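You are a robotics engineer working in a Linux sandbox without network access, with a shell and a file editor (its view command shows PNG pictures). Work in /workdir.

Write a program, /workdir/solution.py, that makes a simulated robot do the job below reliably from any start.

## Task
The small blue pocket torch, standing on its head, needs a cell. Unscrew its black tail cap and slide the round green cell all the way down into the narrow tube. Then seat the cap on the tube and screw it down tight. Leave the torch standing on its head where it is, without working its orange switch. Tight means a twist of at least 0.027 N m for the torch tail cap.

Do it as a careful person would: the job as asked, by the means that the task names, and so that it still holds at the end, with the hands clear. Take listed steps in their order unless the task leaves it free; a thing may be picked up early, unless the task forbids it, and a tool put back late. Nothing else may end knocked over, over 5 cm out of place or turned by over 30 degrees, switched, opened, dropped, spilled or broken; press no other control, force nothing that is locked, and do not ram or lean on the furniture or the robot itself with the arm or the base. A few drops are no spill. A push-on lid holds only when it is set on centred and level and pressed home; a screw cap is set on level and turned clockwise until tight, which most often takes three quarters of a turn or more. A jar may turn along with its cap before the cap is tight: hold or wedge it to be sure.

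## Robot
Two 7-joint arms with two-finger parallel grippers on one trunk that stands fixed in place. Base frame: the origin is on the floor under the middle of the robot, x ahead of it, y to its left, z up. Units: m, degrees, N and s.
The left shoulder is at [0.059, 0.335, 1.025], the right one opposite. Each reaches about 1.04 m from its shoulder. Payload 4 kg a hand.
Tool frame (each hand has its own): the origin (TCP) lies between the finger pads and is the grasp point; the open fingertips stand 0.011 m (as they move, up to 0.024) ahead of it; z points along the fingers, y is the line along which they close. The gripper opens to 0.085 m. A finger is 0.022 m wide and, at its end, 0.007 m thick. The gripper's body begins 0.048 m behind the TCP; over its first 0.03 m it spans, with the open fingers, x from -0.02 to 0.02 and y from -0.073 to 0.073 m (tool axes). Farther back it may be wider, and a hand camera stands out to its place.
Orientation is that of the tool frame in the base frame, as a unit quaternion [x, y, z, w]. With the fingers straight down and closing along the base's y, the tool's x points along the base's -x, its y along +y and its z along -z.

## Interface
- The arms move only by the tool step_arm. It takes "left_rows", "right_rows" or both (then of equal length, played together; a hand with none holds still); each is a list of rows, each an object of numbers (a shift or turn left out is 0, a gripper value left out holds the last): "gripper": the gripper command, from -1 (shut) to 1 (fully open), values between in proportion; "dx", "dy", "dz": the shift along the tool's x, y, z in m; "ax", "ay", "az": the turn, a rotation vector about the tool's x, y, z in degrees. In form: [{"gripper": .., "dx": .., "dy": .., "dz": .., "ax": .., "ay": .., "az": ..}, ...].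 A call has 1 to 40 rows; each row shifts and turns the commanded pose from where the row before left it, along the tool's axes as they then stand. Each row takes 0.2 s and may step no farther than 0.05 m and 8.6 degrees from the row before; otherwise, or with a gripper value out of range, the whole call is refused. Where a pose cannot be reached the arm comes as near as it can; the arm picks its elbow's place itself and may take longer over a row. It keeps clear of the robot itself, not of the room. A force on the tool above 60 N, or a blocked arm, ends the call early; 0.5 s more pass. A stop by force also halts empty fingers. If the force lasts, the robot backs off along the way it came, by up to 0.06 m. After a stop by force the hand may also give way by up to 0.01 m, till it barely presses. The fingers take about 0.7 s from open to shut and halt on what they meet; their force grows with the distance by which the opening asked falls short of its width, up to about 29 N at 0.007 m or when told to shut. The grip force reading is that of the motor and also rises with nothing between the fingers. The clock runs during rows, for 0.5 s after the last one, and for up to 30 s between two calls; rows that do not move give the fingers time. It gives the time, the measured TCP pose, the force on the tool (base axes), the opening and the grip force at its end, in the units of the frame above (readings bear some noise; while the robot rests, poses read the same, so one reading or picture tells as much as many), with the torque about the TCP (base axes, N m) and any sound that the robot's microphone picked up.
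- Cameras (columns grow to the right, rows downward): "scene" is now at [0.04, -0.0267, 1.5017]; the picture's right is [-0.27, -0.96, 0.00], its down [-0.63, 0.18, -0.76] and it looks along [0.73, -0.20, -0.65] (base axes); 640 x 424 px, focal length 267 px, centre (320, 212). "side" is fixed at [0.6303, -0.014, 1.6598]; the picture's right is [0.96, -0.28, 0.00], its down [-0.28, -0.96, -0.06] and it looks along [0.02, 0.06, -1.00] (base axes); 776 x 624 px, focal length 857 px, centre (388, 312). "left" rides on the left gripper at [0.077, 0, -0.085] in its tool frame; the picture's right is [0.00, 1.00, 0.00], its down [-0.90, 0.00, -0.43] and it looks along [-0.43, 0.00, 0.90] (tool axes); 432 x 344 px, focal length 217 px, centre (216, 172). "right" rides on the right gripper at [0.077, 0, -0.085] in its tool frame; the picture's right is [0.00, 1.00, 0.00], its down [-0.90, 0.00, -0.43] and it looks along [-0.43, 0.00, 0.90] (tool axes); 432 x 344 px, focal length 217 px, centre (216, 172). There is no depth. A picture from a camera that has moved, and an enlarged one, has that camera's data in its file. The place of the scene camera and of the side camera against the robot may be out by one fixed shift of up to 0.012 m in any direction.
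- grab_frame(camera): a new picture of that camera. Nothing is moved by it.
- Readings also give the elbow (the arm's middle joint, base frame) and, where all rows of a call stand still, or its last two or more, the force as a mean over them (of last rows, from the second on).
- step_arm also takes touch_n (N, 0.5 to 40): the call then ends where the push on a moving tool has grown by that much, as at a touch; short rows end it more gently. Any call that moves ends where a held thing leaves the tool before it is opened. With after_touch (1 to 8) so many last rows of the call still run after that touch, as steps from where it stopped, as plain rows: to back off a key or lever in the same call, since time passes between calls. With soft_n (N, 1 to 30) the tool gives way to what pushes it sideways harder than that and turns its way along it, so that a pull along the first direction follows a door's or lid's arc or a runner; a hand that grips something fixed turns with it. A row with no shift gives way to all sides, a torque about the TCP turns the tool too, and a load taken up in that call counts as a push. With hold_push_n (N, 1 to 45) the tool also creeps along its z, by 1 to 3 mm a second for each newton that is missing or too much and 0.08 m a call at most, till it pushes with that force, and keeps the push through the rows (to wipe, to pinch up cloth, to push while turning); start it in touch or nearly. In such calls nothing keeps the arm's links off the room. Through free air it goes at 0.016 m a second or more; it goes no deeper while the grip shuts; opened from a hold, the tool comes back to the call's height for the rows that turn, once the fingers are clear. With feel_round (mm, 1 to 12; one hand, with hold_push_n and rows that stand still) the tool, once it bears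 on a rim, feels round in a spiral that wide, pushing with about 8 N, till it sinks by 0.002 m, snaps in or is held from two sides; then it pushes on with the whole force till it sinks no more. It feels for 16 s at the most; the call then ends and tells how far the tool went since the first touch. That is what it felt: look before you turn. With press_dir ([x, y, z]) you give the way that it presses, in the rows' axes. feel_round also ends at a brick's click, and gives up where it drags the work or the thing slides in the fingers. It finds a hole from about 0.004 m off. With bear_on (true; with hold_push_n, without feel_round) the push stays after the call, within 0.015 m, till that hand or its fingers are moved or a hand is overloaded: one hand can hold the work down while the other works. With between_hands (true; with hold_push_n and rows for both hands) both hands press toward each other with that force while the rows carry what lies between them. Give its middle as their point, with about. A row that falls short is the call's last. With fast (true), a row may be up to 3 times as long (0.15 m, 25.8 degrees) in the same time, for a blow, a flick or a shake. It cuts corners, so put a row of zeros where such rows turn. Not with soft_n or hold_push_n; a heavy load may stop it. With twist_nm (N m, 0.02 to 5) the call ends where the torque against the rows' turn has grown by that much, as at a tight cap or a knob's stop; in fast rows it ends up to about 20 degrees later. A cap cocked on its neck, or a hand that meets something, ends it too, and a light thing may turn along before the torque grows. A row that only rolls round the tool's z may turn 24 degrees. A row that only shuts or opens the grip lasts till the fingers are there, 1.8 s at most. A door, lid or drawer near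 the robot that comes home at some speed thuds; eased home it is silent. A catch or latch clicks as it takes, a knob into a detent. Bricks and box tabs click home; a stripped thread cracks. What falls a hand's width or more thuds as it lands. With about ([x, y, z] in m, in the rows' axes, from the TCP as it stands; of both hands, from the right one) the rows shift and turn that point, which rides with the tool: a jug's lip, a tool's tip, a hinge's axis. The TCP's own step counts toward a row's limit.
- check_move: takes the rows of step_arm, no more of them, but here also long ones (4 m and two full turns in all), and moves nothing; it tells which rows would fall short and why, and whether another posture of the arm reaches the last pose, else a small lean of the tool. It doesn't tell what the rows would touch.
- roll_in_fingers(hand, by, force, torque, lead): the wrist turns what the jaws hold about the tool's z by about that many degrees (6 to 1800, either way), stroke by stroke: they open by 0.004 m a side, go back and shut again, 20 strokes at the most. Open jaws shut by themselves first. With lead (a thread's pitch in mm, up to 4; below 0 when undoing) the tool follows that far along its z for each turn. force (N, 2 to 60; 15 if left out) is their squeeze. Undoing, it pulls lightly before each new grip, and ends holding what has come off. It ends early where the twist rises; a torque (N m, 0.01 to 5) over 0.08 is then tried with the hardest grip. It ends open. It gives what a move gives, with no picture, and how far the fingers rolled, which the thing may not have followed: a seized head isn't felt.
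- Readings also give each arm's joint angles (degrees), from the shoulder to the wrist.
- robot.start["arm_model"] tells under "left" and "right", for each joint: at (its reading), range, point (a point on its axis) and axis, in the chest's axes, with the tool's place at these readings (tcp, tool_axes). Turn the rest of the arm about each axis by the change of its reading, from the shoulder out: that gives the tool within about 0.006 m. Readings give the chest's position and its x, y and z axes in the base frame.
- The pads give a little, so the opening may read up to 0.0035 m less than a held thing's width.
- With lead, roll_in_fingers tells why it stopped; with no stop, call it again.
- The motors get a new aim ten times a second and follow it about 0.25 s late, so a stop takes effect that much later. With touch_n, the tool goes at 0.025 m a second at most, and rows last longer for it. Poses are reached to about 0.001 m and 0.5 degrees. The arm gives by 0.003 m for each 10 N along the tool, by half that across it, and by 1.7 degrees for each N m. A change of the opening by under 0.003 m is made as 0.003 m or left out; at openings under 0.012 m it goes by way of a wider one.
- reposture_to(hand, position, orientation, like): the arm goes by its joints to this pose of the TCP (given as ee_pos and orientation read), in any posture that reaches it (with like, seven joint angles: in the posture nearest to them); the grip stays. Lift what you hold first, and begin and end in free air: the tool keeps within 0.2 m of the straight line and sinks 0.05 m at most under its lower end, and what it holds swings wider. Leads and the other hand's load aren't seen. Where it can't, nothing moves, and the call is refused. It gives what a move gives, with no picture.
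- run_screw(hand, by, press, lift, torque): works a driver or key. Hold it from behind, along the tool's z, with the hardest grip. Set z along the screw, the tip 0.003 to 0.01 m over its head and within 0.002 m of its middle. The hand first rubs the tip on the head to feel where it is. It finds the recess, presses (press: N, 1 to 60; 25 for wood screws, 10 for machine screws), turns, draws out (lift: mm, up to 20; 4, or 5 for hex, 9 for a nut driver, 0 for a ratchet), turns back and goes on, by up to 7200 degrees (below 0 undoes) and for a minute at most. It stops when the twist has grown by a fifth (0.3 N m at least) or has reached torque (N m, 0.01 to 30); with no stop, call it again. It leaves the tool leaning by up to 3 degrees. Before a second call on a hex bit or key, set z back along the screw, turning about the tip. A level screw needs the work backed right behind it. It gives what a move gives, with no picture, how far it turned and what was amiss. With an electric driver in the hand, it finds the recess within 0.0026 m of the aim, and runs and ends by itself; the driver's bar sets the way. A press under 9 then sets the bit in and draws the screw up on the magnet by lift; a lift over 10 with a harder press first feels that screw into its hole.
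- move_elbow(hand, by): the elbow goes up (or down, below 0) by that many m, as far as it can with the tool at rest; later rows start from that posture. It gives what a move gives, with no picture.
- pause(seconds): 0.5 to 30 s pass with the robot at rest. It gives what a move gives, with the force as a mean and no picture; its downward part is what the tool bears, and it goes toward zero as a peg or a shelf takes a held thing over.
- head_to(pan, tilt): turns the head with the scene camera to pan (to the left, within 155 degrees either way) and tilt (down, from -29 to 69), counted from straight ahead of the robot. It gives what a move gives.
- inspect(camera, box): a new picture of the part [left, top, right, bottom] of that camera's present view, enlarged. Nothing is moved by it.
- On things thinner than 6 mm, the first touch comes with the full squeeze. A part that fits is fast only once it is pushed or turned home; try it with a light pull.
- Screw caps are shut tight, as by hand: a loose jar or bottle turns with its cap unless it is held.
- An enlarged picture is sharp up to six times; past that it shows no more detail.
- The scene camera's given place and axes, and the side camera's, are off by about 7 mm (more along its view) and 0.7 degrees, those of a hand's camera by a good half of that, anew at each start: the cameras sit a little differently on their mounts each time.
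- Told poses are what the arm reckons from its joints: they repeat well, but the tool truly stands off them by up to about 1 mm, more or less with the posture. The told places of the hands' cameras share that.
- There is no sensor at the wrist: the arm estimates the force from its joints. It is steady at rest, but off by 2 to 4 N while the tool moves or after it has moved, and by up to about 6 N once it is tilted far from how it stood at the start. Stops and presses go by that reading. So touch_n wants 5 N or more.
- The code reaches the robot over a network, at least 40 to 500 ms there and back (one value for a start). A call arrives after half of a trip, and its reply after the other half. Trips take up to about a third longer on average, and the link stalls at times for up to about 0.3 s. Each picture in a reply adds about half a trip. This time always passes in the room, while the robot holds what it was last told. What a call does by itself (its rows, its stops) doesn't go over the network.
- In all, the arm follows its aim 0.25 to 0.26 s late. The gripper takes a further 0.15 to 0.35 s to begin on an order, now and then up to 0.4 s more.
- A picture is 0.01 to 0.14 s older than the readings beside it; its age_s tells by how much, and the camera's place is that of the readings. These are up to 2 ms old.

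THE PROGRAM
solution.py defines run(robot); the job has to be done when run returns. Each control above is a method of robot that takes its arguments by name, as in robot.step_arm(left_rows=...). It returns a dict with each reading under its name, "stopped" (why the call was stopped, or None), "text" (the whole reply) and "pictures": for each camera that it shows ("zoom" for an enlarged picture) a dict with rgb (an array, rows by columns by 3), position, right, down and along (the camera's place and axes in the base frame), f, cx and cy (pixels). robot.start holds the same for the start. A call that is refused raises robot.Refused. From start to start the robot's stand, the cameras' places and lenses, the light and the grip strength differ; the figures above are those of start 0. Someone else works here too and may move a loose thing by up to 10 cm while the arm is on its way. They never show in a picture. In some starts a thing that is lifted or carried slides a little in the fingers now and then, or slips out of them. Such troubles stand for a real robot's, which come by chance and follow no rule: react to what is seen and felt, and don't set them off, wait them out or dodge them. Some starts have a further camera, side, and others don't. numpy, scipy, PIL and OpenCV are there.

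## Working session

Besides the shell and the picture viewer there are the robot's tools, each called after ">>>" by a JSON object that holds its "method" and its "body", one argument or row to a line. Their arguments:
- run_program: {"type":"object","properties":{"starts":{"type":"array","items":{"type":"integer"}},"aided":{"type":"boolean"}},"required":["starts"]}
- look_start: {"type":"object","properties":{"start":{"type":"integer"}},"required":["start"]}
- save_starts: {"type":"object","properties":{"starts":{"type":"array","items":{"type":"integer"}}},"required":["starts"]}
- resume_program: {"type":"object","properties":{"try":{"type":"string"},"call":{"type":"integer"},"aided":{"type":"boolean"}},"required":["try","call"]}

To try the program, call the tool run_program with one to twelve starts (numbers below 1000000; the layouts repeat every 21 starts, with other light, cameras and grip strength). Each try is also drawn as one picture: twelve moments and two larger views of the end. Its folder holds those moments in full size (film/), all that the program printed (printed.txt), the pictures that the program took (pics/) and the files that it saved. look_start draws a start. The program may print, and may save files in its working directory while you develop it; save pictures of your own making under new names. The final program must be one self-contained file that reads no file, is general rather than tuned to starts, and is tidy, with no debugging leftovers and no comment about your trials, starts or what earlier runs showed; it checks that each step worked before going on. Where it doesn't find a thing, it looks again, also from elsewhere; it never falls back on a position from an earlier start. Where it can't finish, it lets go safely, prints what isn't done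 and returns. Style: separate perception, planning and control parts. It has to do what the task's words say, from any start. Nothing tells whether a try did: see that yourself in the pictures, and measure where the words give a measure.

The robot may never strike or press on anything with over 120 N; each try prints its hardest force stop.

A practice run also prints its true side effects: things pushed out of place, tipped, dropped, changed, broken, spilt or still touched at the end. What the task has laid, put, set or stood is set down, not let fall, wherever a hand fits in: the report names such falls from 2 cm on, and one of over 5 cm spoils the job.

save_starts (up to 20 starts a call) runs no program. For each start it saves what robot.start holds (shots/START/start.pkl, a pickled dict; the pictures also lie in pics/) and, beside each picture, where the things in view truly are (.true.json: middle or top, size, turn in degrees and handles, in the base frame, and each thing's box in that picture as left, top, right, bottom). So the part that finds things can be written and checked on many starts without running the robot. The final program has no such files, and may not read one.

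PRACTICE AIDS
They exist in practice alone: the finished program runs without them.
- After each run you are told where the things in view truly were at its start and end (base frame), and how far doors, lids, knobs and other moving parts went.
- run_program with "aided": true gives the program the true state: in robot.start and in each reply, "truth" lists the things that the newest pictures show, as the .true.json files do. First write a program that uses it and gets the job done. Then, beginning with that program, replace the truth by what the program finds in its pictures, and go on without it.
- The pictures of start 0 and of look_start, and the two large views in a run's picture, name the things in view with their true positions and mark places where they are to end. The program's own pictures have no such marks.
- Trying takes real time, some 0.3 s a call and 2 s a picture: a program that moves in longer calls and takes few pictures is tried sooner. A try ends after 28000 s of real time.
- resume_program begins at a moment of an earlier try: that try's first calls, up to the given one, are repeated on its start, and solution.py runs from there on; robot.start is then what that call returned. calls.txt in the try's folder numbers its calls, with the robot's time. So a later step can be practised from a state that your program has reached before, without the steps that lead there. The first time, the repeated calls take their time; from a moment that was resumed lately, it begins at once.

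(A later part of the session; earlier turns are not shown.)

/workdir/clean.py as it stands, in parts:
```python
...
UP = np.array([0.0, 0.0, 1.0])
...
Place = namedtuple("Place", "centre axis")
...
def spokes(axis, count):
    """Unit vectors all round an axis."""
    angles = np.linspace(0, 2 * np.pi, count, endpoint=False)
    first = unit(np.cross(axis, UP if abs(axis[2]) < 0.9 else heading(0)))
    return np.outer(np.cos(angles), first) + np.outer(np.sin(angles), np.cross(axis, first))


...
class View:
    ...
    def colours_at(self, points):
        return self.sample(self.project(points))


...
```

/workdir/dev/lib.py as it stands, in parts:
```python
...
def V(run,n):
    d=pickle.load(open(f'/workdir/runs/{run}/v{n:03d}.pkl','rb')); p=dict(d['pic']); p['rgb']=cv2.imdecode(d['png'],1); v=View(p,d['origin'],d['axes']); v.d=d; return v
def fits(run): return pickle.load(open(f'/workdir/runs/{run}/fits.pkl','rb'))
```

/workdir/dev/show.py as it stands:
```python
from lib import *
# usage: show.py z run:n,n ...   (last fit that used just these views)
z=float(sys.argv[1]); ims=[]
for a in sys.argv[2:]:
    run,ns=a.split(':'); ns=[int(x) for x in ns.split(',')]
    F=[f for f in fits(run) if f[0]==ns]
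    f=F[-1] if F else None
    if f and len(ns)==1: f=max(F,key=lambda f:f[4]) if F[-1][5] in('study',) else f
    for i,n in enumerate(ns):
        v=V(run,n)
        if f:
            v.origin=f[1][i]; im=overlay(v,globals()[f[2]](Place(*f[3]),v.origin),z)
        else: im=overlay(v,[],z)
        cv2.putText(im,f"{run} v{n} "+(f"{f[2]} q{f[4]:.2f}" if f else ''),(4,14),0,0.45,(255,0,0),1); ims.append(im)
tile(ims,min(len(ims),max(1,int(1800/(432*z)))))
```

View /workdir/viz/m.png

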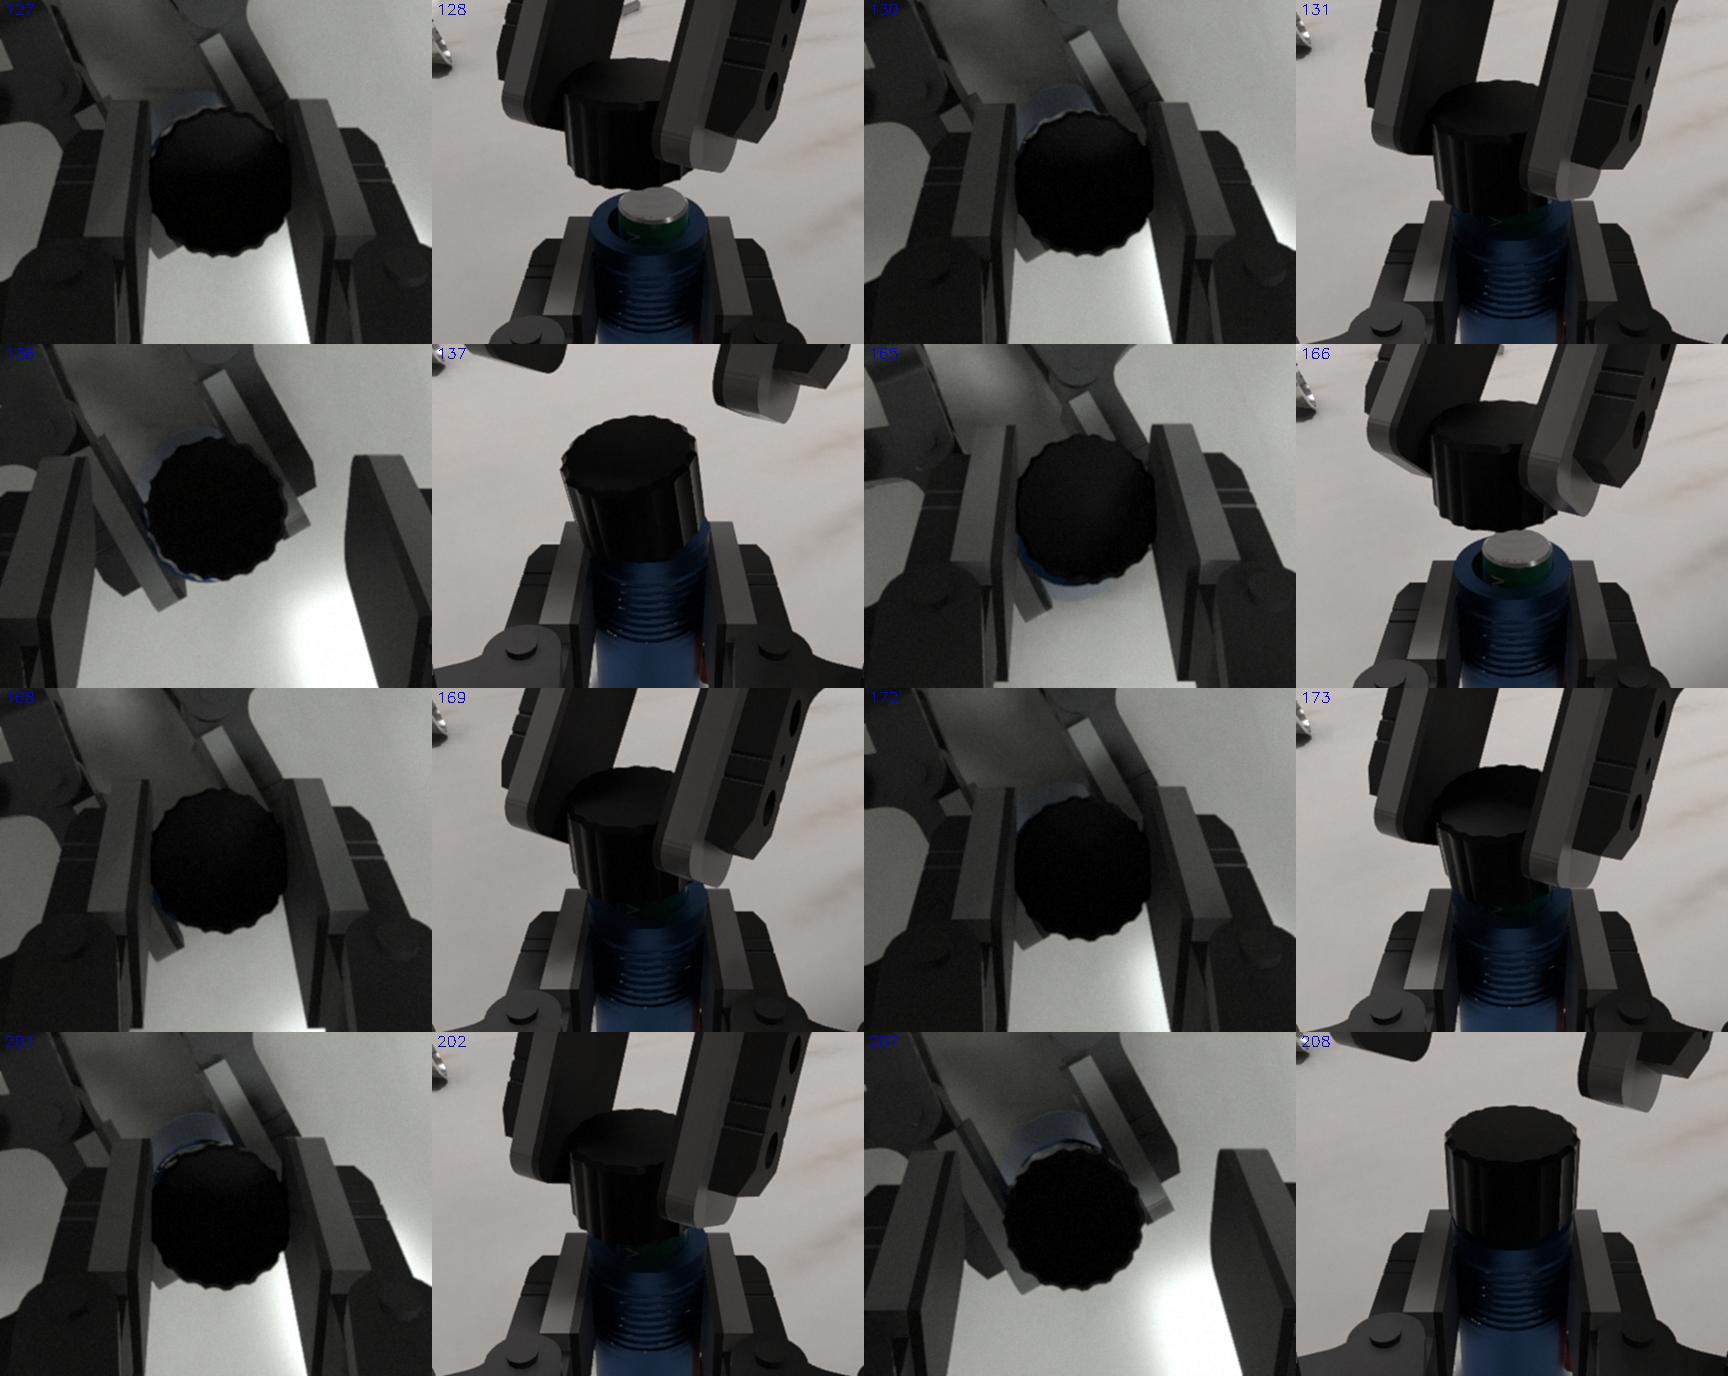

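```bash
cd /workdir; grep -n "hollow_look" runs/025_start4/log.txt | awk '$4>0.02' | head; cd dev; python show.py 1.4 025_start6:36 025_start6:37 025_start6:40 025_start6:42 025_start6:48 025_start6:50; sed -n '/DROP/,$p' ../runs/025_start6/log.txt | grep -E "v(3[4-9]|4[0-9]|5[0-3]) " | cut -c1-140 | head -20
```

```text
84:         hollow_look v45 0.066
87:         hollow_look v46 0.039
92:         hollow_look v47 0.055
 191.3  study(right cell [628.   39.7 767.7]) -> True [628.5  39.2 767.7] ax(y-45 t90.0) T [627.  41. 767.] y135.0 t40 v34 cpu0.3
 195.1  feel_to(F[637.5  10.2 784.5] [107.3 107.3  55. ]) -> 0  v34 cpu0.0
 197.8 pick_up(right cell G(y107 p55 w0.014 c2.58)) -> None el 1.10 1.13 R[-30, 51, -26, 68, 112] v34 cpu0.4
 210.0 tube_state() -> empty q0.52 [-0.2  0.  -0.1] v35 cpu0.1
 216.1  view_from(right [703.2  72.1 760.7] 0.3 0) -> None el 1.10 1.33 R[0, 68, -11, 43, 24] v35 cpu0.1
 216.1  study(right cell [896.1  48.6 767.7]) -> False None T [704.  77. 785.] y33.0 t90 v38 cpu0.0
 221.1  view_from(right [703.2  72.1 760.7] 0.3 70) -> None el 1.10 1.35 R[-16, 80, 7, 34, 78] v38 cpu0.0
 221.1  study(right cell [715.   74.1 767.7]) -> False None T [704.  77. 785.] y33.0 t90 v40 cpu0.3
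 221.1  study(right cell [714.   74.9 767.7]) -> False None T [704.  77. 785.] y33.0 t90 v42 cpu0.3
 221.1  study(right cell [897.1  47.2 767.7]) -> False None T [704.  77. 785.] y33.0 t90 v43 cpu0.0
 228.1  release_torch() -> None  v43 cpu0.0
 234.4  view_from(right [732.2  99.  760.7] 0.3 0) -> None el 1.37 1.30 R[1, 57, -11, 48, 22] L[20, 85, -55, 72, 110] v43 cpu0.0
 234.4  study(right cell [895.8  48.5 767.7]) -> False None T [704.  77. 785.] y40.0 t90 v46 cpu0.0
 239.3  view_from(right [711.2  75.5 760.7] 0.3 -70) -> None el 1.37 1.33 R[14, 71, -30, 44, -28] L[20, 85, -55, 72, 110] v46 cpu0.0
 239.3  study(right cell [701.6  88.6 767.7]) -> False None T [704.  77. 785.] y40.0 t90 v48 cpu0.3
 239.3  study(right cell [702.8  87.4 767.7]) -> False None T [704.  77. 785.] y40.0 t90 v50 cpu0.3
 239.3  study(right cell [897.6  50.9 767.7]) -> False None T [704.  77. 785.] y40.0 t90 v51 cpu0.0
 247.8  view_from(right [704.2  83.7 760.7] 0.3 70) -> None el 1.37 1.35 R[-18, 78, 10, 35, 74] L[20, 85, -55, 72, 110] v51 cpu0.1
 247.8  study(right cell [714.7  73.6 767.7]) -> False None T [704.  77. 785.] y40.0 t90 v53 cpu0.3
```

View /workdir/viz/m.png

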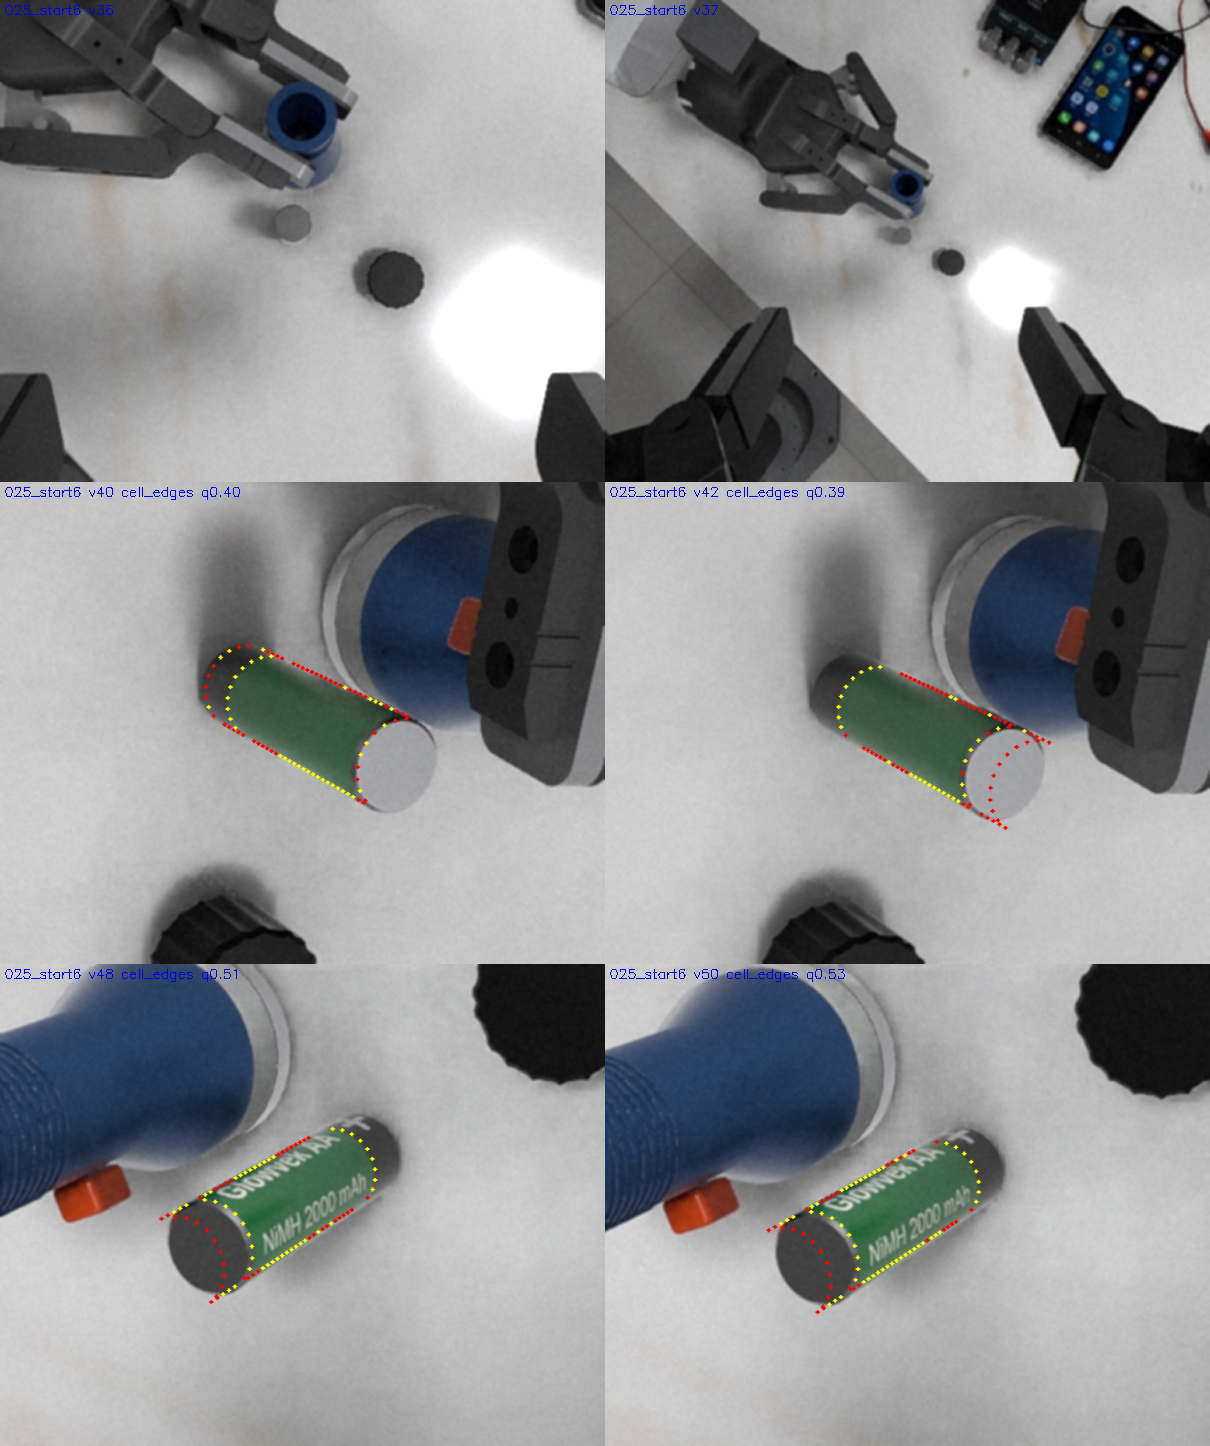

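```bash
cd /workdir/dev; python show.py 1.6 025_start4:45 025_start4:47; python - <<'E'
from lib import *
for n in (45,47):
    v=V('025_start4',n); f=max([f for f in fits('025_start4') if f[0]==[n]],key=lambda f:f[4]); p=Place(*f[3]); top=p.centre+0.008*UP
    print([ (round(r*1000,1),round(float(v.colours_at(top+r*spokes(UP,60)).mean()),2)) for r in np.arange(0.005,0.0135,0.0005)])
E
```

```text
[(np.float64(5.0), 0.16), (np.float64(5.5), 0.15), (np.float64(6.0), 0.15), (np.float64(6.5), 0.14), (np.float64(7.0), 0.13), (np.float64(7.5), 0.11), (np.float64(8.0), 0.12), (np.float64(8.5), 0.14), (np.float64(9.0), 0.19), (np.float64(9.5), 0.2), (np.float64(10.0), 0.2), (np.float64(10.5), 0.2), (np.float64(11.0), 0.2), (np.float64(11.5), 0.19), (np.float64(12.0), 0.22), (np.float64(12.5), 0.52), (np.float64(13.0), 0.67)]
[(np.float64(5.0), 0.1), (np.float64(5.5), 0.1), (np.float64(6.0), 0.1), (np.float64(6.5), 0.1), (np.float64(7.0), 0.1), (np.float64(7.5), 0.11), (np.float64(8.0), 0.13), (np.float64(8.5), 0.17), (np.float64(9.0), 0.21), (np.float64(9.5), 0.23), (np.float64(10.0), 0.25), (np.float64(10.5), 0.3), (np.float64(11.0), 0.39), (np.float64(11.5), 0.45), (np.float64(12.0), 0.48), (np.float64(12.5), 0.52), (np.float64(13.0), 0.54)]
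```

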